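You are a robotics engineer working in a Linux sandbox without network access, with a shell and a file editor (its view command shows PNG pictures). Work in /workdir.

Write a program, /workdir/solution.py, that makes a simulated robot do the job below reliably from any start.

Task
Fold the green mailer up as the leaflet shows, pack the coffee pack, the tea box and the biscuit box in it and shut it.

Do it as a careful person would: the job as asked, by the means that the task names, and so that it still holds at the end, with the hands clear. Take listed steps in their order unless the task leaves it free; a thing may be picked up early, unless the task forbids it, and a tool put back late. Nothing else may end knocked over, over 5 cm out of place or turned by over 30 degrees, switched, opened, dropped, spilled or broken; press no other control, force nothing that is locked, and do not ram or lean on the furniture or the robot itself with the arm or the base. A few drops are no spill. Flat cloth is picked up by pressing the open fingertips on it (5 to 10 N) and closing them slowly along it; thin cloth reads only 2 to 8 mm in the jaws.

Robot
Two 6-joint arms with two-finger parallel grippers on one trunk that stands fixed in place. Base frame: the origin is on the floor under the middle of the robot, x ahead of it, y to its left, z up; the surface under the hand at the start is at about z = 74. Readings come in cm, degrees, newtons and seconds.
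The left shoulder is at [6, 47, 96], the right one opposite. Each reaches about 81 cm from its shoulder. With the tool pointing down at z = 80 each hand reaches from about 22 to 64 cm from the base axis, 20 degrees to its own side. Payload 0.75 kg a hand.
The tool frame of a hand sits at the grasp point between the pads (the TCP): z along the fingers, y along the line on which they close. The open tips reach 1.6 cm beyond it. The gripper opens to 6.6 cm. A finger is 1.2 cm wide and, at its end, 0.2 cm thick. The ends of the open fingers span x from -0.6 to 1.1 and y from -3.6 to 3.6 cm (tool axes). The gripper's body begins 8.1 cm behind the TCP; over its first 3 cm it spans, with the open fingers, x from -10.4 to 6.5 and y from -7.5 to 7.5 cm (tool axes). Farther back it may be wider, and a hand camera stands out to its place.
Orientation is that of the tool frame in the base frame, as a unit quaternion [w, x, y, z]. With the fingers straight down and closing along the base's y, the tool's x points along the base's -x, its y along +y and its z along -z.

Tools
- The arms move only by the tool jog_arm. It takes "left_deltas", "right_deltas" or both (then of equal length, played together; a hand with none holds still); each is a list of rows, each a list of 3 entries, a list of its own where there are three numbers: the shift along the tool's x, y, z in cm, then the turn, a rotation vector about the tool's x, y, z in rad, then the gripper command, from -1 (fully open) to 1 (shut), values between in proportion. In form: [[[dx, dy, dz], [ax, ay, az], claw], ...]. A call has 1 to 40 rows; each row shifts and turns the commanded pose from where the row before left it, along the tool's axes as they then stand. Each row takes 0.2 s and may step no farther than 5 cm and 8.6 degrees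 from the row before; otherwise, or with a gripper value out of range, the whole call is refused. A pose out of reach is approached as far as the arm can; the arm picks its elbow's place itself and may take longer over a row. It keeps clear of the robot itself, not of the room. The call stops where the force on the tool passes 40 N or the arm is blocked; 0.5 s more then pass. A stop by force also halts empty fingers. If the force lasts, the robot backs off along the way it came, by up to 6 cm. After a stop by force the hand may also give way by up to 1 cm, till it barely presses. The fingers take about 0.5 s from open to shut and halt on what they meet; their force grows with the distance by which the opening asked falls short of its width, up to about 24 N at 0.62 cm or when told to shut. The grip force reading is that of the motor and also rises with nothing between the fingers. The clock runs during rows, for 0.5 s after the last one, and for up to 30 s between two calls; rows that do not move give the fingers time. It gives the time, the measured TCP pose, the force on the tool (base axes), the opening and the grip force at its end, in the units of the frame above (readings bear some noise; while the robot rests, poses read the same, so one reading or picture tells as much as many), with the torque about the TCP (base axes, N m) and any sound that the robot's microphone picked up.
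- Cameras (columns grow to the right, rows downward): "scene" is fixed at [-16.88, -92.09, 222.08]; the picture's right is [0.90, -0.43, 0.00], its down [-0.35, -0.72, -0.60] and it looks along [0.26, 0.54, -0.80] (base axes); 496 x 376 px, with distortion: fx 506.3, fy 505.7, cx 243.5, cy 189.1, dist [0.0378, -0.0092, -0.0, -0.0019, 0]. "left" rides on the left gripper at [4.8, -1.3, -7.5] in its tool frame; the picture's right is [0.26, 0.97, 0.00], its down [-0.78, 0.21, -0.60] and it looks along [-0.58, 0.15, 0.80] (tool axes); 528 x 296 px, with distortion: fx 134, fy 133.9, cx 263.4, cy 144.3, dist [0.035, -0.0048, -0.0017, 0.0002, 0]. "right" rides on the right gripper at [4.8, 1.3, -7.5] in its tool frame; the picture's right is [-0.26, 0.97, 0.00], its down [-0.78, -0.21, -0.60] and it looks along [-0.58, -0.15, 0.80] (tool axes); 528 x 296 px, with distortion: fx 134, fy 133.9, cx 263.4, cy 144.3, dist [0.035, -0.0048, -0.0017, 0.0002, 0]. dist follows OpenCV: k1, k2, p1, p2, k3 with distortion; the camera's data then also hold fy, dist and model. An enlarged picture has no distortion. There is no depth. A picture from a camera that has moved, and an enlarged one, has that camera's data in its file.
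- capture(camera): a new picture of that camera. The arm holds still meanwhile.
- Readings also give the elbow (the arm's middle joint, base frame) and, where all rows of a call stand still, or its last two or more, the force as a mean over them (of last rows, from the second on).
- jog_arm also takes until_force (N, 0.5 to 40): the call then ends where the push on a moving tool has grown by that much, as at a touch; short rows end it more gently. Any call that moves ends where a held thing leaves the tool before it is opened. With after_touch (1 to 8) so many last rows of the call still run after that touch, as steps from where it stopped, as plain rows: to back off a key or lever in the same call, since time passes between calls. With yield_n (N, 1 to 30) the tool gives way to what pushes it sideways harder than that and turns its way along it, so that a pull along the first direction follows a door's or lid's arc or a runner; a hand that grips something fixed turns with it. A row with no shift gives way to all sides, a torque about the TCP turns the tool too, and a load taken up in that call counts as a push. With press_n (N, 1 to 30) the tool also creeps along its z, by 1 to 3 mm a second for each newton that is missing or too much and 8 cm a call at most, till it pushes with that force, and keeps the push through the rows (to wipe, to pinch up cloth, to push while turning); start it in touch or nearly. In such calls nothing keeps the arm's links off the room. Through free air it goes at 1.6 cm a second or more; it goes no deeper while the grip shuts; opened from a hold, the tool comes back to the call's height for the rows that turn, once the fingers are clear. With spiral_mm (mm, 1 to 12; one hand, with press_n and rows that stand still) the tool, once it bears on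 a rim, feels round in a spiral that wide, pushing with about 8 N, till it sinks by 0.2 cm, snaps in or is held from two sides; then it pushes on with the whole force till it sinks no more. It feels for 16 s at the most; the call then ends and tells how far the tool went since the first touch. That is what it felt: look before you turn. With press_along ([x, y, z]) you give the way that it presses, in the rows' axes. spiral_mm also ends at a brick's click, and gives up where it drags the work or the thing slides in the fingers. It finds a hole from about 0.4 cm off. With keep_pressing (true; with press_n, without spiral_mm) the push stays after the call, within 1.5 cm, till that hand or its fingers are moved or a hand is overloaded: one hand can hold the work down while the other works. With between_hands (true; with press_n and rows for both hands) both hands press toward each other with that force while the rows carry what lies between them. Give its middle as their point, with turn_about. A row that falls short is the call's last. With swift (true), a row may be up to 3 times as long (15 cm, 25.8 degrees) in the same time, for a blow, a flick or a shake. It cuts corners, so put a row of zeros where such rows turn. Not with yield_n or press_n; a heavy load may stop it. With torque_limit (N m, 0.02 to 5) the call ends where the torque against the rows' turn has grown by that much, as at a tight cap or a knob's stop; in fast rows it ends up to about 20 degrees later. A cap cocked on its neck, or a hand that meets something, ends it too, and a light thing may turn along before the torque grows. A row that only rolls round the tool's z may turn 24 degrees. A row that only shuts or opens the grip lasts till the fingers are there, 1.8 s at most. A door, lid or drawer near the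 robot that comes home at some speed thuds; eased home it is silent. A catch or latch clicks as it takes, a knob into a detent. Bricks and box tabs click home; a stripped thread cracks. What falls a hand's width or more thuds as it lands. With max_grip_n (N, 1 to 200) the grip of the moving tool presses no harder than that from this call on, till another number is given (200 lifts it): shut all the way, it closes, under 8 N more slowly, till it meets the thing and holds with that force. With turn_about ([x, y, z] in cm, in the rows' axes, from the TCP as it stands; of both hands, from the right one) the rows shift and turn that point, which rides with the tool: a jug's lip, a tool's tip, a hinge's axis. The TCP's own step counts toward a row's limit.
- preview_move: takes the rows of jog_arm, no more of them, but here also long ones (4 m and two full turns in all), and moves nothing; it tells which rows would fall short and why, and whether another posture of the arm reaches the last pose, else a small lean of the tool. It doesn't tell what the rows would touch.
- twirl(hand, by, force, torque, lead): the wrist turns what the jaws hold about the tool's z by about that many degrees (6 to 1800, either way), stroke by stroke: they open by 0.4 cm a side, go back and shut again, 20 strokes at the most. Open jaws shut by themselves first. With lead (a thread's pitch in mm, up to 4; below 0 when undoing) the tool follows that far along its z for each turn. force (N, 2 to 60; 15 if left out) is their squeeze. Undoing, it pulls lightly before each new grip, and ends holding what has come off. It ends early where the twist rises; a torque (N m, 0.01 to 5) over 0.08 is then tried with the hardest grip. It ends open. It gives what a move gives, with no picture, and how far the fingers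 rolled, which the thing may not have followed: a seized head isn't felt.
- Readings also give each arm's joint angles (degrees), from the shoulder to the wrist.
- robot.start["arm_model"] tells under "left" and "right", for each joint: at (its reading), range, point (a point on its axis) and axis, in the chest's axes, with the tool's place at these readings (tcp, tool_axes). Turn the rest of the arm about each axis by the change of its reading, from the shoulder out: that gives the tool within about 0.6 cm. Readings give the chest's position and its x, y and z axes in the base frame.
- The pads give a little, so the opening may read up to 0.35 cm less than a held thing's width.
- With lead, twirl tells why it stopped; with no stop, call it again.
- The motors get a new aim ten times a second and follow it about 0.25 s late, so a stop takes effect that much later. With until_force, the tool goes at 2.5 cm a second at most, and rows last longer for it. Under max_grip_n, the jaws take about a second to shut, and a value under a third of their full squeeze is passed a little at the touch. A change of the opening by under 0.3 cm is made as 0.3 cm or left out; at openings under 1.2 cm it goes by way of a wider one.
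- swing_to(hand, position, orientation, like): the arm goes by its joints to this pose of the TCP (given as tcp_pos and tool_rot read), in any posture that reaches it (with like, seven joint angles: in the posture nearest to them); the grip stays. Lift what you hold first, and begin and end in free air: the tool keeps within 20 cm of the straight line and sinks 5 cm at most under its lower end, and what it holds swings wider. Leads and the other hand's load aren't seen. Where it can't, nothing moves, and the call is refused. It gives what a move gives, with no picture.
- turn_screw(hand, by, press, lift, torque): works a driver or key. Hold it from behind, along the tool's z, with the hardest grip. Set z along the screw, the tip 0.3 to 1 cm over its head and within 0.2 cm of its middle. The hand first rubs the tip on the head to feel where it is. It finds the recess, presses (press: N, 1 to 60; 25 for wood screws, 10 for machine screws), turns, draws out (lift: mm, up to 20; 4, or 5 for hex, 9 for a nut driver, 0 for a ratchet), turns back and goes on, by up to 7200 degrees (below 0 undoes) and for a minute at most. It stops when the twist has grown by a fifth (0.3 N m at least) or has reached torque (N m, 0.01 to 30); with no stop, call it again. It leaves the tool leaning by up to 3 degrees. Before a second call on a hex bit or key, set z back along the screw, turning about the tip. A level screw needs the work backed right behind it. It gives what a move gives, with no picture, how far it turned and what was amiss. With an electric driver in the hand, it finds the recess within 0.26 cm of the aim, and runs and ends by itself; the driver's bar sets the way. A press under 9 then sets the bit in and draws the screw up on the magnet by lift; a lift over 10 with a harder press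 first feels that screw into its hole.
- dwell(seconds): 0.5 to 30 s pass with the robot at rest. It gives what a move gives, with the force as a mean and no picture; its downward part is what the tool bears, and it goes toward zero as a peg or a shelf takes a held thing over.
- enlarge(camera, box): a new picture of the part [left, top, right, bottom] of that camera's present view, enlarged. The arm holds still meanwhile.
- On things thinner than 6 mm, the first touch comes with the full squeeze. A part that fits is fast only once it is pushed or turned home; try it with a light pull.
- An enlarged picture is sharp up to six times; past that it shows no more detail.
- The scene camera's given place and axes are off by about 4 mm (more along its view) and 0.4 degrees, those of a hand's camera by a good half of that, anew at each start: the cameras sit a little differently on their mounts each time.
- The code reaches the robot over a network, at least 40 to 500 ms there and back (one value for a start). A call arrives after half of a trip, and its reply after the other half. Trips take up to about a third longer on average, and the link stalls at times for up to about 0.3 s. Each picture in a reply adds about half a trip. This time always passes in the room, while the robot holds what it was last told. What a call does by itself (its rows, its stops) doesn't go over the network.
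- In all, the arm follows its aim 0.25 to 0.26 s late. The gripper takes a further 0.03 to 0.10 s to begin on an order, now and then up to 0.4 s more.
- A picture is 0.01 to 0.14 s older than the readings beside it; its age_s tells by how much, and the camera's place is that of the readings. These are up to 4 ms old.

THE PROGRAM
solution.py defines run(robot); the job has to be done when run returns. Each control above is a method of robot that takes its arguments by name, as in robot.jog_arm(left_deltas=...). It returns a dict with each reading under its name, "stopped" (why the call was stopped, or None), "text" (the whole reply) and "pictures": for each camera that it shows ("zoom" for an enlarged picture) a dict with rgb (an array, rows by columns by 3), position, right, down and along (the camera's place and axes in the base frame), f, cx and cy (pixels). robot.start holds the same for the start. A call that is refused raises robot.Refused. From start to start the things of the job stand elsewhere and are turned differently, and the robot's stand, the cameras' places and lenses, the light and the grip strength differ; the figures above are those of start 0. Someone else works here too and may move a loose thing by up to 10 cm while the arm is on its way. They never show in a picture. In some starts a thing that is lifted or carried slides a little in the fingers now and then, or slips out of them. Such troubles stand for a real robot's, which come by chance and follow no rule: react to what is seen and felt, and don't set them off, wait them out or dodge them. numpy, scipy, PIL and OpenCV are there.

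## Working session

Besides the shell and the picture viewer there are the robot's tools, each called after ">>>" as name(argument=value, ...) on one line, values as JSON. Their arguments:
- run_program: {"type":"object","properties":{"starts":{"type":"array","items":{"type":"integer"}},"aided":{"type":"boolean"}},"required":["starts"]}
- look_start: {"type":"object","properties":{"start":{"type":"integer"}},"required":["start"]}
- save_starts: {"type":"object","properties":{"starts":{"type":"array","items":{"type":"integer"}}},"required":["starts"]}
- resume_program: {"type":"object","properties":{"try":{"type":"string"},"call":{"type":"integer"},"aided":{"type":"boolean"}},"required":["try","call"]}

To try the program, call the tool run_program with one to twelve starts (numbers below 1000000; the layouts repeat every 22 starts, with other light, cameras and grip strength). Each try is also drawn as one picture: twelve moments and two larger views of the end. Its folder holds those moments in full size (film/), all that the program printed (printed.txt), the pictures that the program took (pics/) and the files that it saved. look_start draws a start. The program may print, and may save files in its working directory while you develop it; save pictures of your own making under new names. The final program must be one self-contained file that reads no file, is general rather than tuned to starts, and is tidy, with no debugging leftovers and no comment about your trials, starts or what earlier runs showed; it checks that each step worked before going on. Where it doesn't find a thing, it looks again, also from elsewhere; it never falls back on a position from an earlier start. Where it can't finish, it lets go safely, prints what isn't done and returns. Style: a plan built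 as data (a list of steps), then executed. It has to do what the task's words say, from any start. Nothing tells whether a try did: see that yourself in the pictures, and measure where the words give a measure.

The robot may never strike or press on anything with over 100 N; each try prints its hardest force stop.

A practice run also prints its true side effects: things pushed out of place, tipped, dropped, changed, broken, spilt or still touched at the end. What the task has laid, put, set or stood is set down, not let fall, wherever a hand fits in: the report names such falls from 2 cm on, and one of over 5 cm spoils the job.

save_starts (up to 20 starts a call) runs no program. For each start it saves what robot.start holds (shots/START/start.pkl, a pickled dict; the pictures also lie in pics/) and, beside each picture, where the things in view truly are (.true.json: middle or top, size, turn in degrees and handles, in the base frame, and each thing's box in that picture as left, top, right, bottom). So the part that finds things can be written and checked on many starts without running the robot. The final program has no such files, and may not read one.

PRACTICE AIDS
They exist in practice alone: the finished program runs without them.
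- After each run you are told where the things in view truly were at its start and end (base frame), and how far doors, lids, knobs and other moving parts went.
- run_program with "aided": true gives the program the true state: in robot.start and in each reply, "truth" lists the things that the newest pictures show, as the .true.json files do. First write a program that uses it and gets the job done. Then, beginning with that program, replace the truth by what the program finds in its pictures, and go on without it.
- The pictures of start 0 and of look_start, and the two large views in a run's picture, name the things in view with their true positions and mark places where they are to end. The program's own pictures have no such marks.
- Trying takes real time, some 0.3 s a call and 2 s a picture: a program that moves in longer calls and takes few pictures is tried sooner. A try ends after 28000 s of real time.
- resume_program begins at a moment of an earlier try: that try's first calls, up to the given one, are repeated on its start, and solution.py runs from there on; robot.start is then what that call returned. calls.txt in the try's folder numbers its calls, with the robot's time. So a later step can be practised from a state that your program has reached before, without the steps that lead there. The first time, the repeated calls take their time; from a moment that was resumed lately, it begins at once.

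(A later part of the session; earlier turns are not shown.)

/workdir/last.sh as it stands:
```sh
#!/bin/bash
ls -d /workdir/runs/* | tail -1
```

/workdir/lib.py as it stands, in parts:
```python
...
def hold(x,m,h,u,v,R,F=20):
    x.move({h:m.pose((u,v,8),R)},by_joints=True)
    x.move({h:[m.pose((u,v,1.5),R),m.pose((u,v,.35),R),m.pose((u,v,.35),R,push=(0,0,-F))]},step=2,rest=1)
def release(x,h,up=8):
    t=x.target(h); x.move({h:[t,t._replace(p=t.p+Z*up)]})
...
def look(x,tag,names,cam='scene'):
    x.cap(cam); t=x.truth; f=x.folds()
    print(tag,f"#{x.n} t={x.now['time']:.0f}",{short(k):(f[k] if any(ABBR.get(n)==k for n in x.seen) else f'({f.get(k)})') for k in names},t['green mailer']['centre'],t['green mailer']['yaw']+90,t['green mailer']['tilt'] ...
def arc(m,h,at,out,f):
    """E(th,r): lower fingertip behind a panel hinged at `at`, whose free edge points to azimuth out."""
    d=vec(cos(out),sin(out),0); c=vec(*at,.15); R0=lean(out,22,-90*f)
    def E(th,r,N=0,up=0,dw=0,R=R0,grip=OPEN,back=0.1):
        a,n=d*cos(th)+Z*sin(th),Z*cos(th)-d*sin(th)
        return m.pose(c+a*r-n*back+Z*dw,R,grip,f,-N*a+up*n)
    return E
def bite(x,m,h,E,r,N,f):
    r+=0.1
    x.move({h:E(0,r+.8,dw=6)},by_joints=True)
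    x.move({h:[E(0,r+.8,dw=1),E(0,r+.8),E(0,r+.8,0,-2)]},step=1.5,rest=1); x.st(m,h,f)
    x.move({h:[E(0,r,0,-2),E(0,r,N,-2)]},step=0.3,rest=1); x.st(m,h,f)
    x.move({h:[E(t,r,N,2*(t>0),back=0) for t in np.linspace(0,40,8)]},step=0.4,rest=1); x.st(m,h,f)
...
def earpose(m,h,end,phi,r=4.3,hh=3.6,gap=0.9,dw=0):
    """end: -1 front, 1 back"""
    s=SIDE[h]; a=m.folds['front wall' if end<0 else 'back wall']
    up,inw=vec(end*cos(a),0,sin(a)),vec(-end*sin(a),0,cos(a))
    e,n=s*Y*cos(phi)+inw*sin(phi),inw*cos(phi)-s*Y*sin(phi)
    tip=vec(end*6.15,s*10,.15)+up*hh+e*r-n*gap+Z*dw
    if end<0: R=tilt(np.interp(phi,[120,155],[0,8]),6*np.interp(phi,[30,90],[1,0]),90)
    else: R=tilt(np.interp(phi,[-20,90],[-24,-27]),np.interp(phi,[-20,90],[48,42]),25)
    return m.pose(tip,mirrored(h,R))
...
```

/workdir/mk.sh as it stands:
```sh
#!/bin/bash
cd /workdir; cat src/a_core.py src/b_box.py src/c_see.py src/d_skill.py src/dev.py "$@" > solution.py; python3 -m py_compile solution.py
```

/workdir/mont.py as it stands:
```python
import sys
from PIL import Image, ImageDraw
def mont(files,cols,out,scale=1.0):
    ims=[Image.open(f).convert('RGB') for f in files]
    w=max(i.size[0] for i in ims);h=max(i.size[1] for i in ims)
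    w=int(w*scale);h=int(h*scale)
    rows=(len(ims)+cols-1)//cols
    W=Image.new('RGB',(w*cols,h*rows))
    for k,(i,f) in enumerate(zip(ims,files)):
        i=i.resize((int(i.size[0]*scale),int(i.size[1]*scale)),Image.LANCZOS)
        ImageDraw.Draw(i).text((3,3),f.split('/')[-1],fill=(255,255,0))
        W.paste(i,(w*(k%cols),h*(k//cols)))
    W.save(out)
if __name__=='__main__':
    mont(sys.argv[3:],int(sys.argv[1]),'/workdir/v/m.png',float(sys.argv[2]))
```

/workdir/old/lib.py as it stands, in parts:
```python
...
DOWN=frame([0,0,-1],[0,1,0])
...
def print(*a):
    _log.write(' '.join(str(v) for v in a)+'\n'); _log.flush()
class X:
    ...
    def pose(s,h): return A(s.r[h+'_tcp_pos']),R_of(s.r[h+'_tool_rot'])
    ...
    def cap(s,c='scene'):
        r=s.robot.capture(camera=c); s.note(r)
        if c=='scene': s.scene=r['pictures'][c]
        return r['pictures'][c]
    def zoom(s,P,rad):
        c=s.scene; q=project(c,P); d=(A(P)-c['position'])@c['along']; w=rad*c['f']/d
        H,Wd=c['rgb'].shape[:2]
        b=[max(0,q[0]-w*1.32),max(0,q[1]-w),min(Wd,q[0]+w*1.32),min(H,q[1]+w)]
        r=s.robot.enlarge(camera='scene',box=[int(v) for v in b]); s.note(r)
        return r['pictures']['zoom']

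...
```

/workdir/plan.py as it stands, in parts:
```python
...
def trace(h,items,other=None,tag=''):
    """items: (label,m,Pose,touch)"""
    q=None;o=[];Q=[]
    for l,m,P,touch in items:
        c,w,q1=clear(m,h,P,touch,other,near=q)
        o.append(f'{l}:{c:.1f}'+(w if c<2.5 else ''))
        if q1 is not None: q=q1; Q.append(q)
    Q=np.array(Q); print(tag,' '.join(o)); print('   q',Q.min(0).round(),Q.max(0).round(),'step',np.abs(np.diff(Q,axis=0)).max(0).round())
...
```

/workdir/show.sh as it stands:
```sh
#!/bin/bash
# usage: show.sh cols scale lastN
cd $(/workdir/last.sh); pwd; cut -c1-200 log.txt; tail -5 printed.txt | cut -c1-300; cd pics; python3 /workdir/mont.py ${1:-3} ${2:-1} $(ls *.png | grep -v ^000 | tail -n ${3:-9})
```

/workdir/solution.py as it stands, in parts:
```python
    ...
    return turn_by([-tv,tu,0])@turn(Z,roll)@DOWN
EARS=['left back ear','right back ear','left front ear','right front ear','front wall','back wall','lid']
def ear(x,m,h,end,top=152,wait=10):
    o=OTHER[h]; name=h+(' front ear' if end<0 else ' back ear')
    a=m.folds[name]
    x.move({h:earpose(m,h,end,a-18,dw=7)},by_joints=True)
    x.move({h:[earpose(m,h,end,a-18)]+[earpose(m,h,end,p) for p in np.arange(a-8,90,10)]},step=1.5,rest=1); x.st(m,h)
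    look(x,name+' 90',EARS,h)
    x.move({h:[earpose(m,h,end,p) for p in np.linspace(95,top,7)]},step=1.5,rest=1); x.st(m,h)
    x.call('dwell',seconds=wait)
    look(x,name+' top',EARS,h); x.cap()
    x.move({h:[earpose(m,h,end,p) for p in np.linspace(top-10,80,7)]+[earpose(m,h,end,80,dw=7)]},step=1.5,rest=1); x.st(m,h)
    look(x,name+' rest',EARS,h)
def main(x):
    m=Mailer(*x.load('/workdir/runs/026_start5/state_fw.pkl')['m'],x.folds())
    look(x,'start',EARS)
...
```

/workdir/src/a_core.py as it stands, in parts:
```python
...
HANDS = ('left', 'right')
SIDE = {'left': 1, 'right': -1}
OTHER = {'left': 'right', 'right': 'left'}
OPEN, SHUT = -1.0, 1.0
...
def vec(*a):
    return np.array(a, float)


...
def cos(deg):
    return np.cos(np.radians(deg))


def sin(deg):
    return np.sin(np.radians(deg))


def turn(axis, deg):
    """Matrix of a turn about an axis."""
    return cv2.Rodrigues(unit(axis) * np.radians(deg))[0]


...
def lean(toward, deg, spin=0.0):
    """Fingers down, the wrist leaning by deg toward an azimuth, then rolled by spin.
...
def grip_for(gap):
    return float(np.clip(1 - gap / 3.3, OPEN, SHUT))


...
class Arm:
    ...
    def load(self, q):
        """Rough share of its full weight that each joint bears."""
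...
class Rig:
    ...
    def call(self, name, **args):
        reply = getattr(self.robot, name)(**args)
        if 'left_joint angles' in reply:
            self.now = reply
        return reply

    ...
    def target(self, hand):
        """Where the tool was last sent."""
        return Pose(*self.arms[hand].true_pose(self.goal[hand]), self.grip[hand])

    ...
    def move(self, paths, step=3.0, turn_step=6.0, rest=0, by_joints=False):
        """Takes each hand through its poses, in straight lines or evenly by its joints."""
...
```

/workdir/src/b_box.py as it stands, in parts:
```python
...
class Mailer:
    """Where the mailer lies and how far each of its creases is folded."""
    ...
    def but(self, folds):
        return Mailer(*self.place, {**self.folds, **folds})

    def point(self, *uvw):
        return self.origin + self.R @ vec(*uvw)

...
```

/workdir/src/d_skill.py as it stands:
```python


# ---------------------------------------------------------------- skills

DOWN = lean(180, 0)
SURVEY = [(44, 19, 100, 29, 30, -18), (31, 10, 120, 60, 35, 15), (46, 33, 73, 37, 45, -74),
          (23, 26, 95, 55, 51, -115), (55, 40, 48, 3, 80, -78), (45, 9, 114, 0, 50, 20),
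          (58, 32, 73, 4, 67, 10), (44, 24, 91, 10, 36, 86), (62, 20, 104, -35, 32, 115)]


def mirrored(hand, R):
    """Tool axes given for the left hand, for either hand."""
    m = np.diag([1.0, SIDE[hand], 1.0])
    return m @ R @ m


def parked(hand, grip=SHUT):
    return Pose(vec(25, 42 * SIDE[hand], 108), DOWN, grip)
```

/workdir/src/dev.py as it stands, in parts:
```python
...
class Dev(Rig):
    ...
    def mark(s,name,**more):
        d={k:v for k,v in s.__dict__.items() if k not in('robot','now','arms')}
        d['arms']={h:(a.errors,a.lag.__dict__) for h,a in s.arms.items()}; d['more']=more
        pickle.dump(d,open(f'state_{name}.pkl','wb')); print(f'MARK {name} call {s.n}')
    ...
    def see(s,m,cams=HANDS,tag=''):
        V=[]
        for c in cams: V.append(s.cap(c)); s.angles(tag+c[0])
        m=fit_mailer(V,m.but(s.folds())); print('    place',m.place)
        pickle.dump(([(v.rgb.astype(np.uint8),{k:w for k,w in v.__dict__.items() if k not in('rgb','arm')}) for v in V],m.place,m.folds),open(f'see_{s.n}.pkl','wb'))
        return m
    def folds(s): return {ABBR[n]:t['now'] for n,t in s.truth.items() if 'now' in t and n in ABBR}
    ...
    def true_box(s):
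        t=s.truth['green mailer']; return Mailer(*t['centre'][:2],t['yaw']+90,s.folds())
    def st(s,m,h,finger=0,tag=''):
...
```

View /workdir/v/m.png

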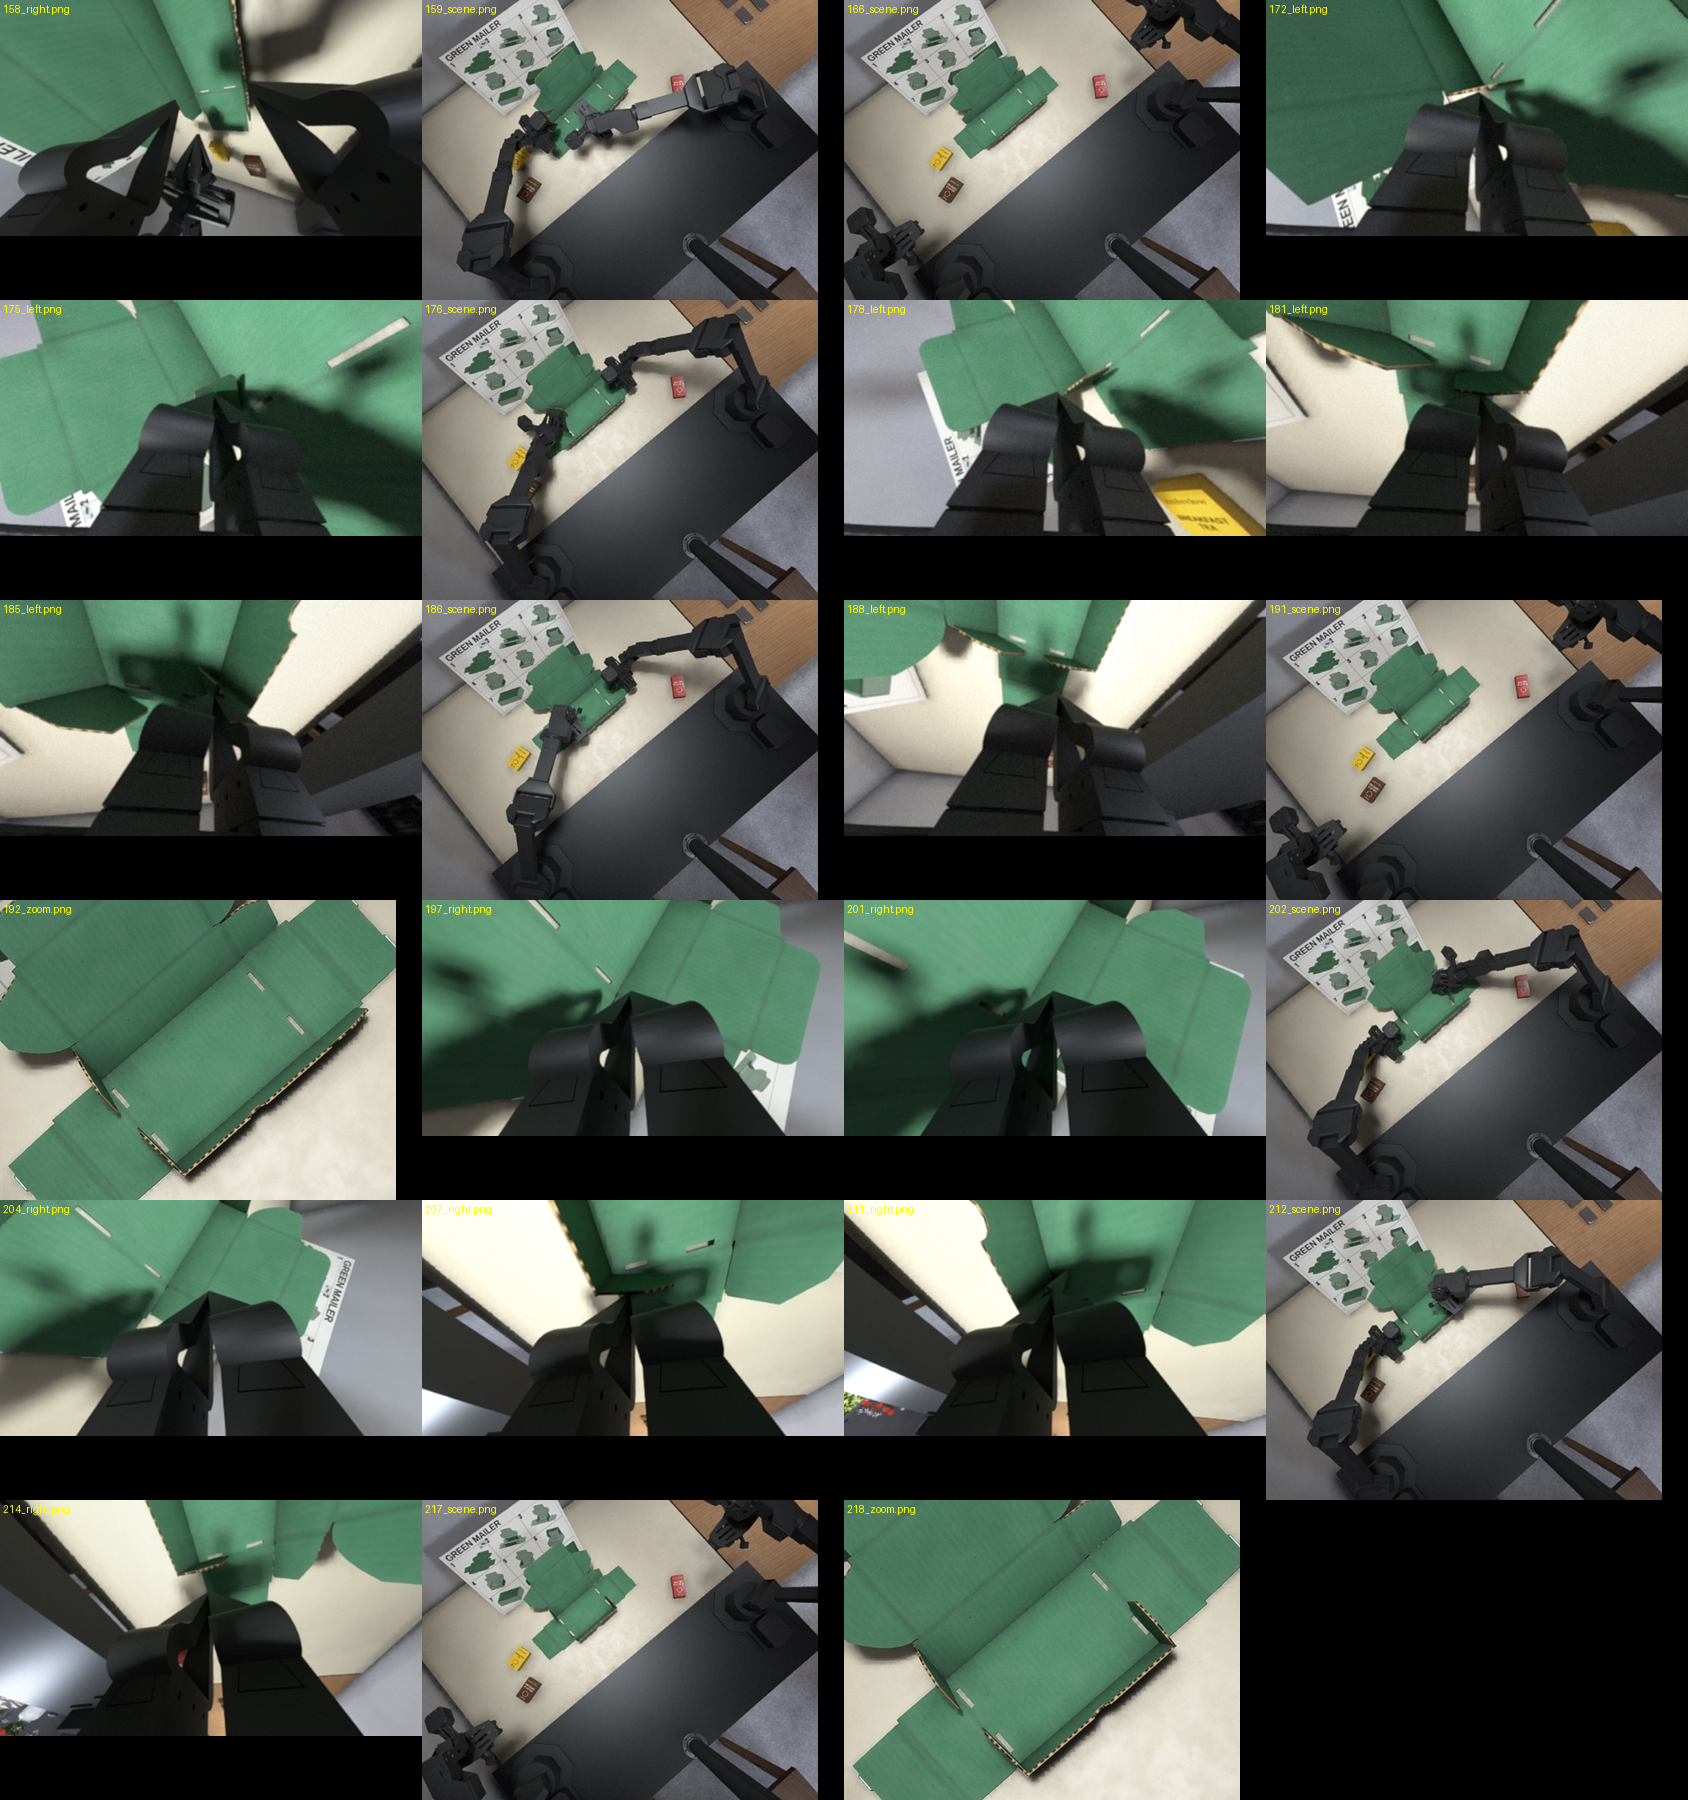

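```bash
cd /workdir && cat >> lib.py <<'EOF'
def e2(s,t): return vec(0,s*cos(t),sin(t))
def chain(h): return [h+' outer wall',h+' wall top',h+' inner wall',h+' front ear',h+' back ear','front wall','back wall','lid']
def rollpose(m,h,lo,up,u=-1.5,tu=0):
    """lo, up: (v,w) of the outer and of the inner fingertip, v given for the left side"""
    s=SIDE[h]; d=vec(*up)-vec(*lo); gap=min(np.linalg.norm(d)-0.2,6.6); ln=np.degrees(np.arctan2(d[1],-d[0]))
    R=mirrored(h,turn(Y,tu)@lean(90,ln,-90))
    return m.pose((u,s*lo[0],lo[1]),R,grip_for(gap),s)
EOF
cat > t1.py <<'EOF'
exec(open('/workdir/plan.py').read())
print(lean(90,22,-90), DOWN)
for X0 in (44,38):
  m=Mailer(X0,-1,2,{'front wall':70,'back wall':65,'left front ear':88,'left back ear':85})
  h='left'; R=lean(90,22,-90); it=[]
  T=('left inner wall','left outer wall','left wall top')
  for v,w,a,b in [(23.4,.1,0,0),(21.7,4.9,0,45),(17,8.5,30,45),(12,10,60,45),(8,10.3,90,30),(5.8,8.5,95,55),(5.2,6.4,95,85),(5.6,4.7,90,110)]:
    mm=m.but({'left outer wall':a,'left wall top':b/2,'left inner wall':b/2})
    it.append((f'{v},{w}',mm,m.pose((-1.5,v,w),R,OPEN,1),T))
  trace(h,it)
  for tu in (0,-12):
    it=[]
    for lo,up,a,b,bw in [((15,3),(11.1,8.5),50,60,65),((10.6,3.5),(6.7,9),90,55,65),((10.6,3.5),(5.8,6.6),90,90,70),((10.6,3.5),(6.3,4.5),90,120,80),((10.6,3.3),(8,3.3),90,150,83),((10.6,3.3),(9.3,3.3),90,180,85)]:
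      mm=m.but({'left outer wall':a,'left wall top':b/2,'left inner wall':b/2,'back wall':bw})
      it.append((f'{b}',mm,rollpose(m,h,lo,up,tu=tu),T))
    trace(h,it)
EOF
python3 t1.py
```

```text
[[-1.    0.   -0.  ]
 [ 0.    0.93 -0.37]
 [-0.   -0.37 -0.93]] [[-1.  0.  0.]
 [ 0.  1.  0.]
 [ 0.  0. -1.]]
 23.4,0.1:5.7 21.7,4.9:6.0 17,8.5:5.6 12,10:4.9 8,10.3:5.3 5.8,8.5:4.4 5.2,6.4:3.2 5.6,4.7:1.7fing+-LFE
   q [29. 27. 70. 18. 34.  3.] [ 46.  44. 107.  35.  54.  39.] step [ 5.  5. 10.  6.  6. 11.]
 60:3.2 55:1.2fing+-LFE 90:1.2fing+-LFE 120:-0.1d405-LID 150:-0.1d405-LW 180:-0.1d405-LID
   q [ 26.  36.  68.   0.  36. -45.] [ 47.  47. 109.  89.  64.  49.] step [ 7.  6. 14. 44. 14. 46.]
 60:2.8 55:1.2fing+-LFE 90:-9.0reach 120:0.7fing+-LFE 150:0.2fing+-LFE 180:0.2fing+-LFE
   q [ 28.  33.  79. -77. -41.  49.] [ 51.  42. 116.  -1.  52. 118.] step [14.  5. 21. 75. 74. 69.]
 23.4,0.1:4.6 21.7,4.9:5.6 17,8.5:5.6 12,10:4.9 8,10.3:5.3 5.8,8.5:4.4 5.2,6.4:3.2 5.6,4.7:1.7fing+-LFE
   q [34. 20. 84. 18. 27. -1.] [ 51.  37. 119.  42.  47.  42.] step [ 5.  6. 10.  9.  6. 13.]
 60:3.2 55:1.2fing+-LFE 90:-9.0reach 120:-9.0reach 150:-9.0reach 180:-9.0reach
   q [ 30.  31. 116. -80. -44. 124.] [ 36.  32. 122. -79. -41. 130.] step [6. 2. 6. 1. 4. 5.]
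 60:2.8 55:1.2fing+-LFE 90:0.5joint 120:-9.0reach 150:-9.0reach 180:-9.0reach
   q [  33.   27.  113. -119.  -42.  101.] [ 48.  30. 128. -62. -15. 170.] step [ 8.  3.  9. 57. 23. 64.]
```

```bash
cd /workdir && cat > e.py <<'EOF'
def main(x):
    m=Mailer(*x.load('/workdir/runs/028_start5/state_earsleft.pkl')['m'],x.folds())
    h='left'; o='right'; s=1; C=chain(h); u=-3.2
    hold(x,m,o,-1,-8.5*s,lean(-90*s,35),F=18)
    R=mirrored(h,lean(90,22,-90))
    P=lambda v,w,push=(0,0,0),u=0:m.pose((u,s*v,w),R,OPEN,s,push)
    E=arc(m,h,(0,s*16.95),90*s,s)
    bite(x,m,h,E,6.47,5,s); look(x,'bite',C,h)
    for v,w,uu in [(20,6,0),(16.5,8.5,-1),(12,10,-1),(8.5,10.2,-1.5),(6.2,8.8,-1.5),(5.2,6.4,-1.5),(5.5,5.0,-1.5)]:
        x.move({h:P(v,w,u=uu)},step=1.2,rest=1); look(x,f'{v},{w}',C,h)
    x.cap(); x.zoom(m.point(0,8,4),12)
    x.call('dwell',seconds=8)
    x.move({h:[P(5.2,6.4,u=-1.5),P(6.2,8.8,u=-1.5),P(8.5,10.2,u=-1.5),P(12,11,u=-1.5),P(15,14,u=-1.5)]},step=1.5,rest=1); look(x,'rest',C,h)
    x.zoom(m.point(0,10,4),12)
    x.mark('sweep',m=m.place)
EOF
./mk.sh lib.py e.py
```

```text
(no output)
```

>>> resume_program(try="028_start5", call=158, aided=true)

```text
start 5: the program ran to its end; ended at 386 s after 27 calls; force stops 0; side effects: welcome is still touched; picture: runs/029_start5/film.png
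truly, at the start (base frame, cm): green mailer middle [28.8, 5.4, 74.1], turned -80.0 degrees; coffee pack middle [33.4, 35.1, 75.6], turned -163.0 degrees; green mailer inside top [29.2, 5.5, 74.3], turned -80.0 degrees; tea box middle [45.6, 30.5, 75.5], turned -164.0 degrees; biscuit box middle [27.5, -37.1, 75.3], turned -123.0 degrees; green mailer right outer wall middle [31.1, -7.9, 74.1], turned to 0.0 degrees (shut 90.0, open 0.0); green mailer right back ear middle [40.0, -5.6, 74.1], turned to 0.0 degrees (shut 90.0, open 0.0); green mailer right wall top middle [31.7, -11.3, 74.1], turned to 0.0 degrees (shut 90.0, open 0.0); green mailer right inner wall middle [32.3, -14.7, 74.1], turned to 0.0 degrees (shut 90.0, open 0.0); green mailer right front ear middle [22.0, -8.7, 74.1], turned to -0.0 degrees (shut 90.0, open 0.0); green mailer back wall middle [38.0, 7.0, 74.1], turned to -0.0 degrees (shut 90.0, open 0.0); green mailer right lid wing middle [49.1, -2.8, 74.1], turned to 0.0 degrees (shut 90.0, open 0.0); green mailer front wall middle [19.7, 3.9, 74.1], turned to 0.0 degrees (shut 90.0, open 0.0); green mailer left back ear middle [35.7, 19.5, 74.1], turned to 0.0 degrees (shut 90.0, open 0.0); green mailer lid middle [47.0, 8.5, 74.1], turned to -0.0 degrees (shut 90.0, open 0.0); green mailer left inner wall middle [25.4, 25.5, 74.1], turned to 0.0 degrees (shut 90.0, open 0.0)
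truly, at the end (base frame, cm): green mailer middle [44.1, -1.2, 74.1], turned -88.0 degrees; coffee pack middle [33.4, 35.1, 75.6], turned -163.0 degrees; green mailer inside top [44.5, -1.2, 74.3], turned -88.0 degrees; tea box middle [45.7, 30.5, 75.5], turned -163.0 degrees; biscuit box middle [27.5, -37.1, 75.3], turned -123.0 degrees; green mailer right outer wall middle [44.5, -14.7, 74.2], turned to 0.1 degrees (shut 90.0, open 0.0); green mailer right front ear middle [37.1, -14.2, 76.9], turned to 0.1 degrees (shut 90.0, open 0.0); green mailer right wall top middle [44.6, -18.2, 74.2], turned to 0.8 degrees (shut 90.0, open 0.0); green mailer right back ear middle [52.0, -13.7, 76.9], turned to -0.9 degrees (shut 90.0, open 0.0); green mailer front wall middle [36.7, -1.4, 77.0], turned to 65.9 degrees (shut 90.0, open 0.0); green mailer right inner wall middle [44.7, -21.6, 74.2], turned to -0.0 degrees (shut 90.0, open 0.0); green mailer back wall middle [51.6, -1.0, 77.0], turned to 64.7 degrees (shut 90.0, open 0.0); green mailer left front ear middle [39.0, 8.8, 78.0], turned to 85.7 degrees (shut 90.0, open 0.0); green mailer left lid wing middle [55.2, 10.7, 85.4], turned to 0.7 degrees (shut 90.0, open 0.0); green mailer left back ear middle [48.8, 9.4, 78.0], turned to 80.5 degrees (shut 90.0, open 0.0); green mailer right lid wing middle [55.1, -12.3, 85.7], turned to 21.8 degrees (shut 90.0, open 0.0)
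truly, parts that move: green mailer right outer wall turns from 90 (shut) to 0 (open) degrees: 0 at the start, -0.1 to 0.5 on the way, 0.1 at the end; green mailer right back ear turns from 90 (shut) to 0 (open) degrees: 0 at the start, -0.9 to 0 on the way, -0.9 at the end; green mailer right wall top turns from 90 (shut) to 0 (open) degrees: 0 at the start, 0 to 0.9 on the way, 0.8 at the end; green mailer right inner wall turns from 90 (shut) to 0 (open) degrees: 0 at the start, 0 to 0 on the way, -0 at the end; green mailer right front ear turns from 90 (shut) to 0 (open) degrees: -0 at the start, -0 to 0.1 on the way, 0.1 at the end; green mailer back wall turns from 90 (shut) to 0 (open) degrees: -0 at the start, -0 to 71.5 on the way, 64.7 at the end; green mailer right lid wing turns from 90 (shut) to 0 (open) degrees: 0 at the start, 0 to 21.9 on the way, 21.8 at the end; green mailer front wall turns from 90 (shut) to 0 (open) degrees: 0 at the start, 0 to 82.2 on the way, 65.9 at the end
```

```bash
cd /workdir && ./show.sh 4 0.8 12
```

```text
/workdir/runs/029_start5
 #162 l tip=[-0.28 24.33 -0.08] goal=[-0.   24.32  0.05] F=[2. 0. 3.] w=6.57
 #163 l tip=[-0.26 22.93 -0.04] goal=[ 0.   23.52  0.05] F=[-2.  2.  2.] w=6.57
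 #164 l tip=[-0.34 21.47  4.28] goal=[ 0.   21.98  4.37] F=[ 0.  1. -4.] w=6.57
bite #165 t=362 {'LOW': 0.1, 'LWT': 1.1, 'LIW': 1.3, 'LFE': 85.7, 'LBE': 80.5, 'FW': 65.9, 'BW': '(64.7)', 'LID': '(0.1)'} [44.2, -1.2, 74.1] 2.0 0
20,6 #167 t=364 {'LOW': 0.1, 'LWT': 1.1, 'LIW': 1.3, 'LFE': 85.7, 'LBE': 80.5, 'FW': 65.9, 'BW': '(64.7)', 'LID': '(0.1)'} [44.2, -1.2, 74.1] 2.0 0
16.5,8.5 #169 t=366 {'LOW': 0.1, 'LWT': 1.1, 'LIW': '(1.3)', 'LFE': 85.7, 'LBE': 80.5, 'FW': 65.9, 'BW': 64.7, 'LID': '(0.1)'} [44.2, -1.2, 74.1] 2.0 0
12,10 #171 t=368 {'LOW': 0.1, 'LWT': '(1.1)', 'LIW': '(1.3)', 'LFE': 85.7, 'LBE': 80.5, 'FW': 65.9, 'BW': 64.7, 'LID': '(0.1)'} [44.2, -1.2, 74.1] 2.0 0
8.5,10.2 #173 t=369 {'LOW': '(0.1)', 'LWT': '(1.1)', 'LIW': '(1.3)', 'LFE': 85.7, 'LBE': 80.5, 'FW': 65.9, 'BW': 64.7, 'LID': 0.1} [44.2, -1.2, 74.1] 2.0 0
6.2,8.8 #175 t=371 {'LOW': 0.1, 'LWT': '(1.1)', 'LIW': '(1.3)', 'LFE': 85.7, 'LBE': 80.5, 'FW': 65.9, 'BW': 64.7, 'LID': 0.1} [44.2, -1.2, 74.1] 2.0 0
5.2,6.4 #177 t=372 {'LOW': 0.1, 'LWT': '(1.1)', 'LIW': '(1.3)', 'LFE': 85.7, 'LBE': 80.5, 'FW': 65.9, 'BW': 64.7, 'LID': 0.1} [44.2, -1.2, 74.1] 2.0 0
5.5,5.0 #179 t=374 {'LOW': 0.1, 'LWT': '(1.1)', 'LIW': '(1.3)', 'LFE': 85.7, 'LBE': 80.5, 'FW': 65.9, 'BW': 64.7, 'LID': 0.1} [44.2, -1.2, 74.1] 2.0 0
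rest #184 t=386 {'LOW': '(0.1)', 'LWT': '(1.1)', 'LIW': '(1.3)', 'LFE': 85.7, 'LBE': 80.5, 'FW': 65.9, 'BW': 64.7, 'LID': '(0.1)'} [44.1, -1.2, 74.1] 2.0 0
MARK sweep call 185
```

View /workdir/v/m.png

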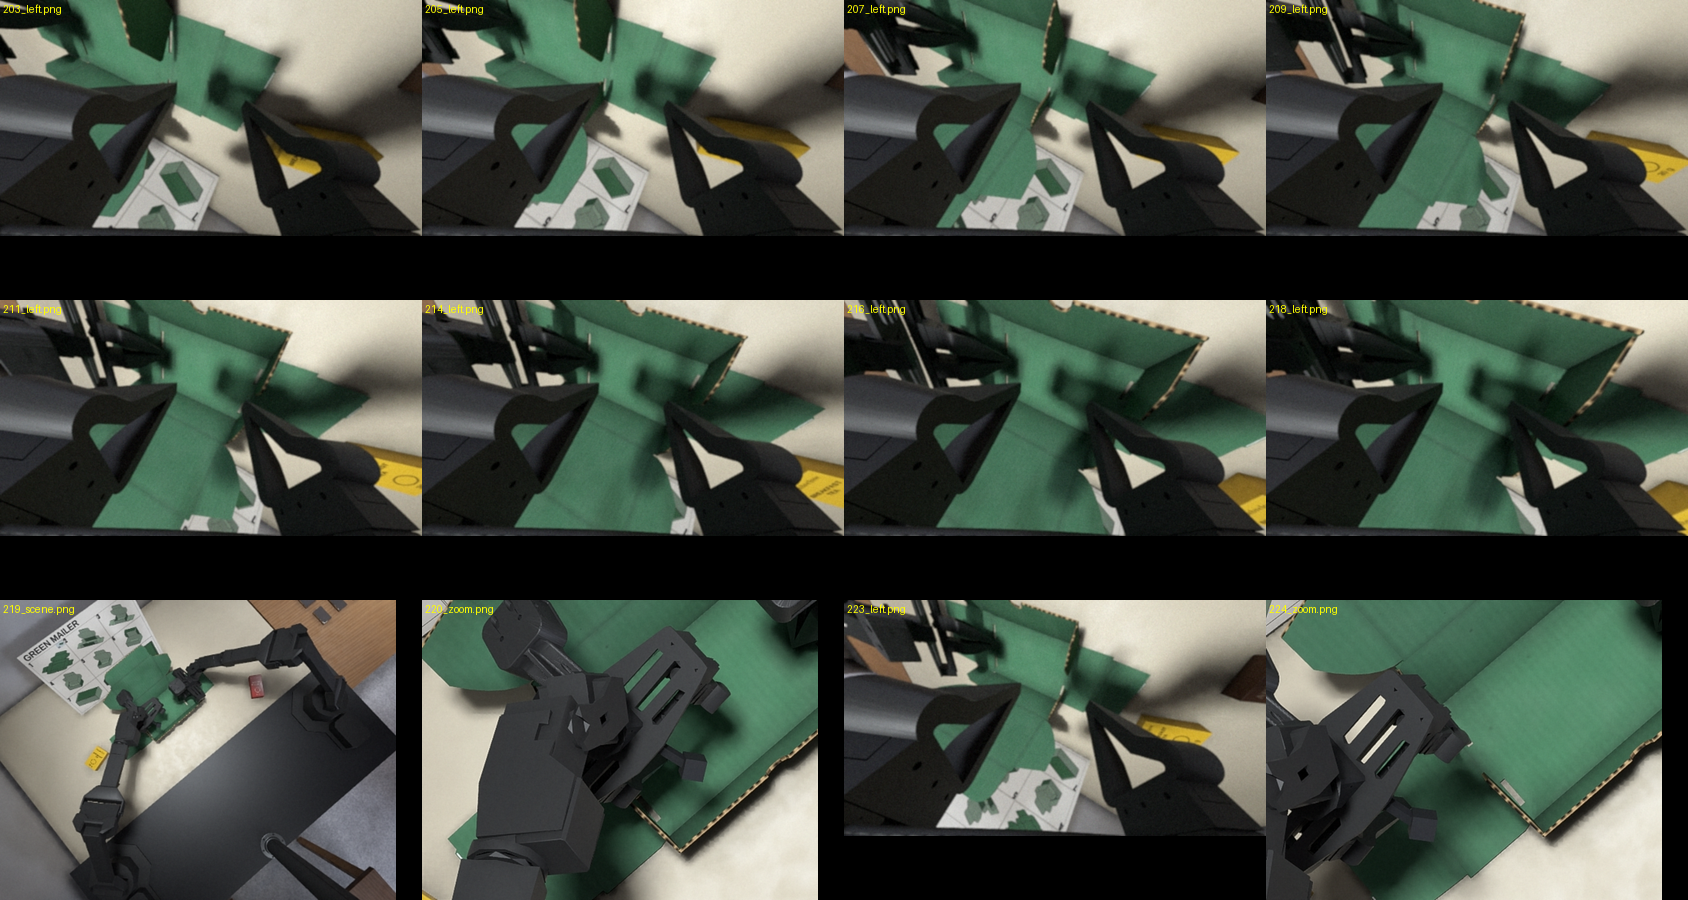

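```bash
cd /workdir && python3 - <<'EOF'
import re
s=open('src/dev.py').read()
s=s.replace("return Mailer(*t['centre'][:2],t['yaw']+90,s.folds())","return Mailer(*(vec(*t['centre'][:2],t['yaw']+90)+s.__dict__.get('off',vec(.45,-.5,0))),s.folds())")
open('src/dev.py','w').write(s)
s=open('lib.py').read()
s=s.replace("-n*gap+Z*dw","-n*gap+up*dw")
s+='''
EARS=['left back ear','right back ear','left front ear','right front ear','front wall','back wall','lid']
def ear(x,m,h,end,top=152,wait=10,**k):
    o=OTHER[h]; name=h+(' front ear' if end<0 else ' back ear')
    a=m.folds[name]; P=lambda p,**kk: earpose(m,h,end,p,**{**k,**kk})
    s=P(a-20,dw=4); x.move({h:s._replace(p=s.p+Z*4)},by_joints=True)
    x.move({h:[s,P(a-20)]+[P(p) for p in np.arange(a-8,90,10)]},step=1.5,rest=1)
    look(x,name+' 90',EARS,h)
    x.move({h:[P(p) for p in np.linspace(95,top,7)]},step=1.5,rest=1)
    x.call('dwell',seconds=wait)
    look(x,name+' top',EARS,h)
    s=P(80); x.move({h:[P(p) for p in np.linspace(top-10,80,7)]+[s._replace(p=s.p+Z*7)]},step=1.5,rest=1)
    look(x,name+' rest',EARS,h)
'''
open('lib.py','w').write(s)
EOF
cat > e.py <<'EOF'
def main(x):
    x.load('/workdir/runs/028_start5/state_drag2.pkl'); m=x.true_box(); print(m.place)
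    x.move({h:m.pose((-3,SIDE[h]*17,20),mirrored(h,lean(90,15,-90))) for h in HANDS},by_joints=True)
    m=x.see(m); print(x.true_box().place)
    for h in HANDS[::-1]:
        o=OTHER[h]
        hold(x,m,o,0,SIDE[o]*14,lean(90*SIDE[o],35),F=15)
        for end in (1,-1):
            ear(x,m,h,end,hh=3.0,r=4.6); m=m.but(x.folds())
        release(x,o)
        x.move({h:parked(h) for h in HANDS},by_joints=True)
        look(x,'side done',EARS); m=m.but(x.folds())
    x.zoom(m.point(0,0,3),16)
    x.mark('ears',m=m.place)
    h='left'; o='right'; s=1; C=chain(h); u=-3.2
    hold(x,m,o,-1,-4.5*s,lean(-90*s,20),F=18)
    R=mirrored(h,lean(90,22,-90))
    P=lambda v,w,push=(0,0,0),u=0:m.pose((u,s*v,w),R,OPEN,s,push)
    E=arc(m,h,(0,s*16.95),90*s,s)
    bite(x,m,h,E,6.47,5,s); look(x,'bite',C,h)
    for v,w,uu in [(20,6,0),(16.5,8.5,-1),(12,10,-1),(8.5,10.2,-1.5),(6.2,8.8,-1.5),(5.2,6.4,-1.5),(5.5,5.0,-1.5)]:
        if v==12:
            x.move({o:x.target(o)}); x.move({o:x.target(o)._replace(p=x.target(o).p+Z*9)}); x.move({o:parked(o)},by_joints=True); hold(x,m,o,0,-14*s,lean(-90*s,35),F=15)
        x.move({h:P(v,w,u=uu)},step=1.2,rest=1); look(x,f'{v},{w}',C,h)
    x.call('dwell',seconds=8)
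    x.move({h:[P(5.2,6.4,u=-1.5),P(6.2,8.8,u=-1.5),P(8.5,10.2,u=-1.5),P(12,11,u=-1.5),P(15,14,u=-1.5)]},step=1.5,rest=1); look(x,'rest',C,h)
    x.mark('sweep',m=m.place)
EOF
./mk.sh lib.py e.py
```

```text
(no output)
```

>>> resume_program(try="028_start5", call=134, aided=true)

```text
start 5: the program ran to its end; ended at 466 s after 75 calls; force stops 0; side effects: welcome right side is still touched; picture: runs/030_start5/film.png
truly, at the start (base frame, cm): green mailer middle [28.8, 5.4, 74.1], turned -80.0 degrees; coffee pack middle [33.4, 35.1, 75.6], turned -163.0 degrees; green mailer inside top [29.2, 5.5, 74.3], turned -80.0 degrees; tea box middle [45.6, 30.5, 75.5], turned -164.0 degrees; biscuit box middle [27.5, -37.1, 75.3], turned -123.0 degrees; green mailer right outer wall middle [31.1, -7.9, 74.1], turned to 0.0 degrees (shut 90.0, open 0.0); green mailer right back ear middle [40.0, -5.6, 74.1], turned to 0.0 degrees (shut 90.0, open 0.0); green mailer right wall top middle [31.7, -11.3, 74.1], turned to 0.0 degrees (shut 90.0, open 0.0); green mailer right inner wall middle [32.3, -14.7, 74.1], turned to 0.0 degrees (shut 90.0, open 0.0); green mailer right front ear middle [22.0, -8.7, 74.1], turned to -0.0 degrees (shut 90.0, open 0.0); green mailer back wall middle [38.0, 7.0, 74.1], turned to -0.0 degrees (shut 90.0, open 0.0); green mailer right lid wing middle [49.1, -2.8, 74.1], turned to 0.0 degrees (shut 90.0, open 0.0); green mailer front wall middle [19.7, 3.9, 74.1], turned to 0.0 degrees (shut 90.0, open 0.0); green mailer left back ear middle [35.7, 19.5, 74.1], turned to 0.0 degrees (shut 90.0, open 0.0); green mailer lid middle [47.0, 8.5, 74.1], turned to -0.0 degrees (shut 90.0, open 0.0); green mailer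 left inner wall middle [25.4, 25.5, 74.1], turned to 0.0 degrees (shut 90.0, open 0.0)
truly, at the end (base frame, cm): green mailer middle [43.7, -1.2, 74.1], turned -92.0 degrees; coffee pack middle [33.4, 35.1, 75.6], turned -163.0 degrees; green mailer inside top [44.1, -1.2, 74.3], turned -92.0 degrees; tea box middle [45.6, 30.5, 75.5], turned -164.0 degrees; biscuit box middle [27.5, -37.1, 75.3], turned -123.0 degrees; green mailer right outer wall middle [43.3, -14.7, 74.1], turned to -0.1 degrees (shut 90.0, open 0.0); green mailer right wall top middle [43.2, -18.2, 74.1], turned to 0.8 degrees (shut 90.0, open 0.0); green mailer right inner wall middle [43.1, -21.6, 74.2], turned to -0.0 degrees (shut 90.0, open 0.0); green mailer right back ear middle [48.5, -11.3, 78.1], turned to 90.7 degrees (shut 90.0, open 0.0); green mailer right front ear middle [38.7, -11.4, 78.0], turned to 82.2 degrees (shut 90.0, open 0.0); green mailer left front ear middle [39.4, 9.0, 78.0], turned to 87.3 degrees (shut 90.0, open 0.0); green mailer right lid wing middle [54.6, -13.0, 85.5], turned to 16.1 degrees (shut 90.0, open 0.0); green mailer left lid wing middle [55.9, 9.9, 85.2], turned to 0.2 degrees (shut 90.0, open 0.0); green mailer left back ear middle [49.1, 8.8, 78.1], turned to 85.6 degrees (shut 90.0, open 0.0); green mailer back wall middle [51.3, -1.5, 77.0], turned to 63.2 degrees (shut 90.0, open 0.0); green mailer left outer wall middle [44.2, 12.3, 74.2], turned to -0.0 degrees (shut 90.0, open 0.0)
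truly, parts that move: green mailer right outer wall turns from 90 (shut) to 0 (open) degrees: 0 at the start, -0.1 to 2.7 on the way, -0.1 at the end; green mailer right back ear turns from 90 (shut) to 0 (open) degrees: 0 at the start, -0.9 to 152.5 on the way, 90.7 at the end; green mailer right wall top turns from 90 (shut) to 0 (open) degrees: 0 at the start, 0 to 0.9 on the way, 0.8 at the end; green mailer right inner wall turns from 90 (shut) to 0 (open) degrees: 0 at the start, 0 to 0 on the way, -0 at the end; green mailer right front ear turns from 90 (shut) to 0 (open) degrees: -0 at the start, -0 to 141.4 on the way, 82.2 at the end; green mailer back wall turns from 90 (shut) to 0 (open) degrees: -0 at the start, -0 to 71.5 on the way, 63.2 at the end; green mailer right lid wing turns from 90 (shut) to 0 (open) degrees: 0 at the start, 0 to 21.9 on the way, 16.1 at the end; green mailer front wall turns from 90 (shut) to 0 (open) degrees: 0 at the start, 0 to 91.5 on the way, 68.4 at the end
```

```bash
cd /workdir && ./show.sh 4 0.8 12
```

```text
/workdir/runs/030_start5
[44.75 -1.8   1.  ]
    l  M=[44.3, -1.3] 1
    r  M=[44.3, -1.3] 1
    place [44.51 -1.73  0.54]
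[44.75 -1.8   1.  ]
right back ear 90 #142 t=294 {'LBE': -0.9, 'RBE': 62.1, 'LFE': 0.9, 'RFE': 0.1, 'FW': '(74.1)', 'BW': '(71.5)', 'LID': '(-0.1)'} [43.6, -1.3, 74.2] -2.0 0
right back ear top #145 t=307 {'LBE': -0.9, 'RBE': 152.5, 'LFE': 0.9, 'RFE': '(0.1)', 'FW': '(74.1)', 'BW': 62.9, 'LID': -0.1} [43.6, -1.3, 74.1] -2.0 0
right back ear rest #147 t=310 {'LBE': -0.9, 'RBE': 90.8, 'LFE': 0.9, 'RFE': 0.1, 'FW': '(74.1)', 'BW': '(62.9)', 'LID': '(-0.1)'} [43.6, -1.3, 74.1] -2.0 0
right front ear 90 #150 t=319 {'LBE': -0.9, 'RBE': 90.8, 'LFE': 0.9, 'RFE': 79.4, 'FW': 89.0, 'BW': '(62.9)', 'LID': '(-0.1)'} [43.6, -1.3, 74.1] -2.0 0
right front ear top #153 t=332 {'LBE': -0.9, 'RBE': 90.8, 'LFE': 0.9, 'RFE': 140.8, 'FW': 76.8, 'BW': 62.8, 'LID': '(-0.1)'} [43.6, -1.3, 74.1] -2.0 0
right front ear rest #155 t=336 {'LBE': -0.9, 'RBE': 90.8, 'LFE': 0.9, 'RFE': 82.2, 'FW': '(76.8)', 'BW': '(62.8)', 'LID': '(-0.1)'} [43.6, -1.3, 74.1] -2.0 0
side done #158 t=343 {'LBE': '(-0.9)', 'RBE': '(90.8)', 'LFE': '(0.9)', 'RFE': 82.2, 'FW': '(76.8)', 'BW': '(62.8)', 'LID': '(-0.1)'} [43.6, -1.3, 74.2] -2.0 0
left back ear 90 #163 t=360 {'LBE': 68.4, 'RBE': 90.8, 'LFE': 0.9, 'RFE': 82.2, 'FW': '(70.9)', 'BW': '(62.9)', 'LID': '(-0.1)'} [43.7, -1.2, 74.6] -1.0 3
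left back ear top #166 t=373 {'LBE': 144.4, 'RBE': 90.7, 'LFE': '(0.9)', 'RFE': 82.2, 'FW': '(70.9)', 'BW': 63.1, 'LID': -0.1} [43.7, -1.2, 74.2] -2.0 0
left back ear rest #168 t=376 {'LBE': 85.7, 'RBE': 90.7, 'LFE': 0.9, 'RFE': 82.2, 'FW': '(70.9)', 'BW': '(63.1)', 'LID': '(-0.1)'} [43.7, -1.2, 74.2] -2.0 0
left front ear 90 #171 t=385 {'LBE': 85.7, 'RBE': 90.7, 'LFE': 79.9, 'RFE': 82.2, 'FW': 91.5, 'BW': '(63.1)', 'LID': '(-0.1)'} [43.7, -1.2, 74.5] -2.0 2
left front ear top #174 t=398 {'LBE': 85.7, 'RBE': 90.7, 'LFE': 147.1, 'RFE': 82.2, 'FW': 74.4, 'BW': 63.1, 'LID': '(-0.1)'} [43.7, -1.2, 74.1] -2.0 0
left front ear rest #176 t=402 {'LBE': 85.7, 'RBE': 90.7, 'LFE': 87.4, 'RFE': 82.2, 'FW': '(74.4)', 'BW': '(63.1)', 'LID': '(-0.1)'} [43.7, -1.2, 74.1] -2.0 0
side done #179 t=409 {'LBE': '(85.7)', 'RBE': '(90.7)', 'LFE': '(87.4)', 'RFE': '(82.2)', 'FW': '(74.4)', 'BW': '(63.1)', 'LID': '(-0.1)'} [43.7, -1.2, 74.2] -2.0 0
MARK ears call 180
 #184 l tip=[-0.04 24.29  0.14] goal=[-0.   24.32  0.05] F=[ 1. -1.  6.] w=6.54
 #185 l tip=[-0.26 23.42 -0.04] goal=[-0.   23.52  0.05] F=[-8.  8.  3.] w=6.61
 #186 l tip=[-0.12 22.2   4.27] goal=[-0.   21.98  4.37] F=[-2.  6. -3.] w=6.61
bite #187 t=427 {'LOW': 5.0, 'LWT': 16.4, 'LIW': 14.7, 'LFE': 87.4, 'LBE': 85.7, 'FW': 68.4, 'BW': 63.1, 'LID': '(-0.2)'} [43.7, -1.3, 74.1] -2.0 0
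20,6 #189 t=429 {'LOW': -0.0, 'LWT': 8.4, 'LIW': -0.5, 'LFE': 87.4, 'LBE': 85.7, 'FW': 68.4, 'BW': 63.1, 'LID': '(-0.2)'} [43.7, -1.3, 74.1] -2.0 0
16.5,8.5 #191 t=431 {'LOW': -0.0, 'LWT': 8.4, 'LIW': -0.5, 'LFE': 87.4, 'LBE': 85.7, 'FW': 68.4, 'BW': 63.1, 'LID': '(-0.2)'} [43.7, -1.3, 74.1] -2.0 0
12,10 #198 t=448 {'LOW': -0.0, 'LWT': 8.4, 'LIW': '(-0.5)', 'LFE': 87.3, 'LBE': 85.6, 'FW': '(68.4)', 'BW': '(63.1)', 'LID': '(-0.2)'} [43.7, -1.2, 74.1] -2.0 0
8.5,10.2 #200 t=449 {'LOW': '(-0.0)', 'LWT': '(8.4)', 'LIW': '(-0.5)', 'LFE': 87.3, 'LBE': 85.6, 'FW': 68.4, 'BW': '(63.1)', 'LID': -0.2} [43.7, -1.2, 74.1] -2.0 0
6.2,8.8 #202 t=451 {'LOW': '(-0.0)', 'LWT': '(8.4)', 'LIW': '(-0.5)', 'LFE': 87.3, 'LBE': 85.6, 'FW': 68.4, 'BW': 63.2, 'LID': -0.2} [43.7, -1.2, 74.1] -2.0 0
5.2,6.4 #204 t=452 {'LOW': '(-0.0)', 'LWT': '(8.4)', 'LIW': '(-0.5)', 'LFE': 87.3, 'LBE': 85.6, 'FW': 68.4, 'BW': 63.2, 'LID': -0.2} [43.7, -1.2, 74.1] -2.0 0
5.5,5.0 #206 t=454 {'LOW': -0.0, 'LWT': '(8.4)', 'LIW': '(-0.5)', 'LFE': 87.3, 'LBE': 85.6, 'FW': 68.4, 'BW': 63.2, 'LID': -0.2} [43.7, -1.2, 74.1] -2.0 0
rest #209 t=466 {'LOW': -0.0, 'LWT': '(8.4)', 'LIW': '(-0.5)', 'LFE': 87.3, 'LBE': 85.6, 'FW': '(68.4)', 'BW': 63.2, 'LID': '(-0.2)'} [43.7, -1.2, 74.1] -2.0 0
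MARK sweep call 209
```

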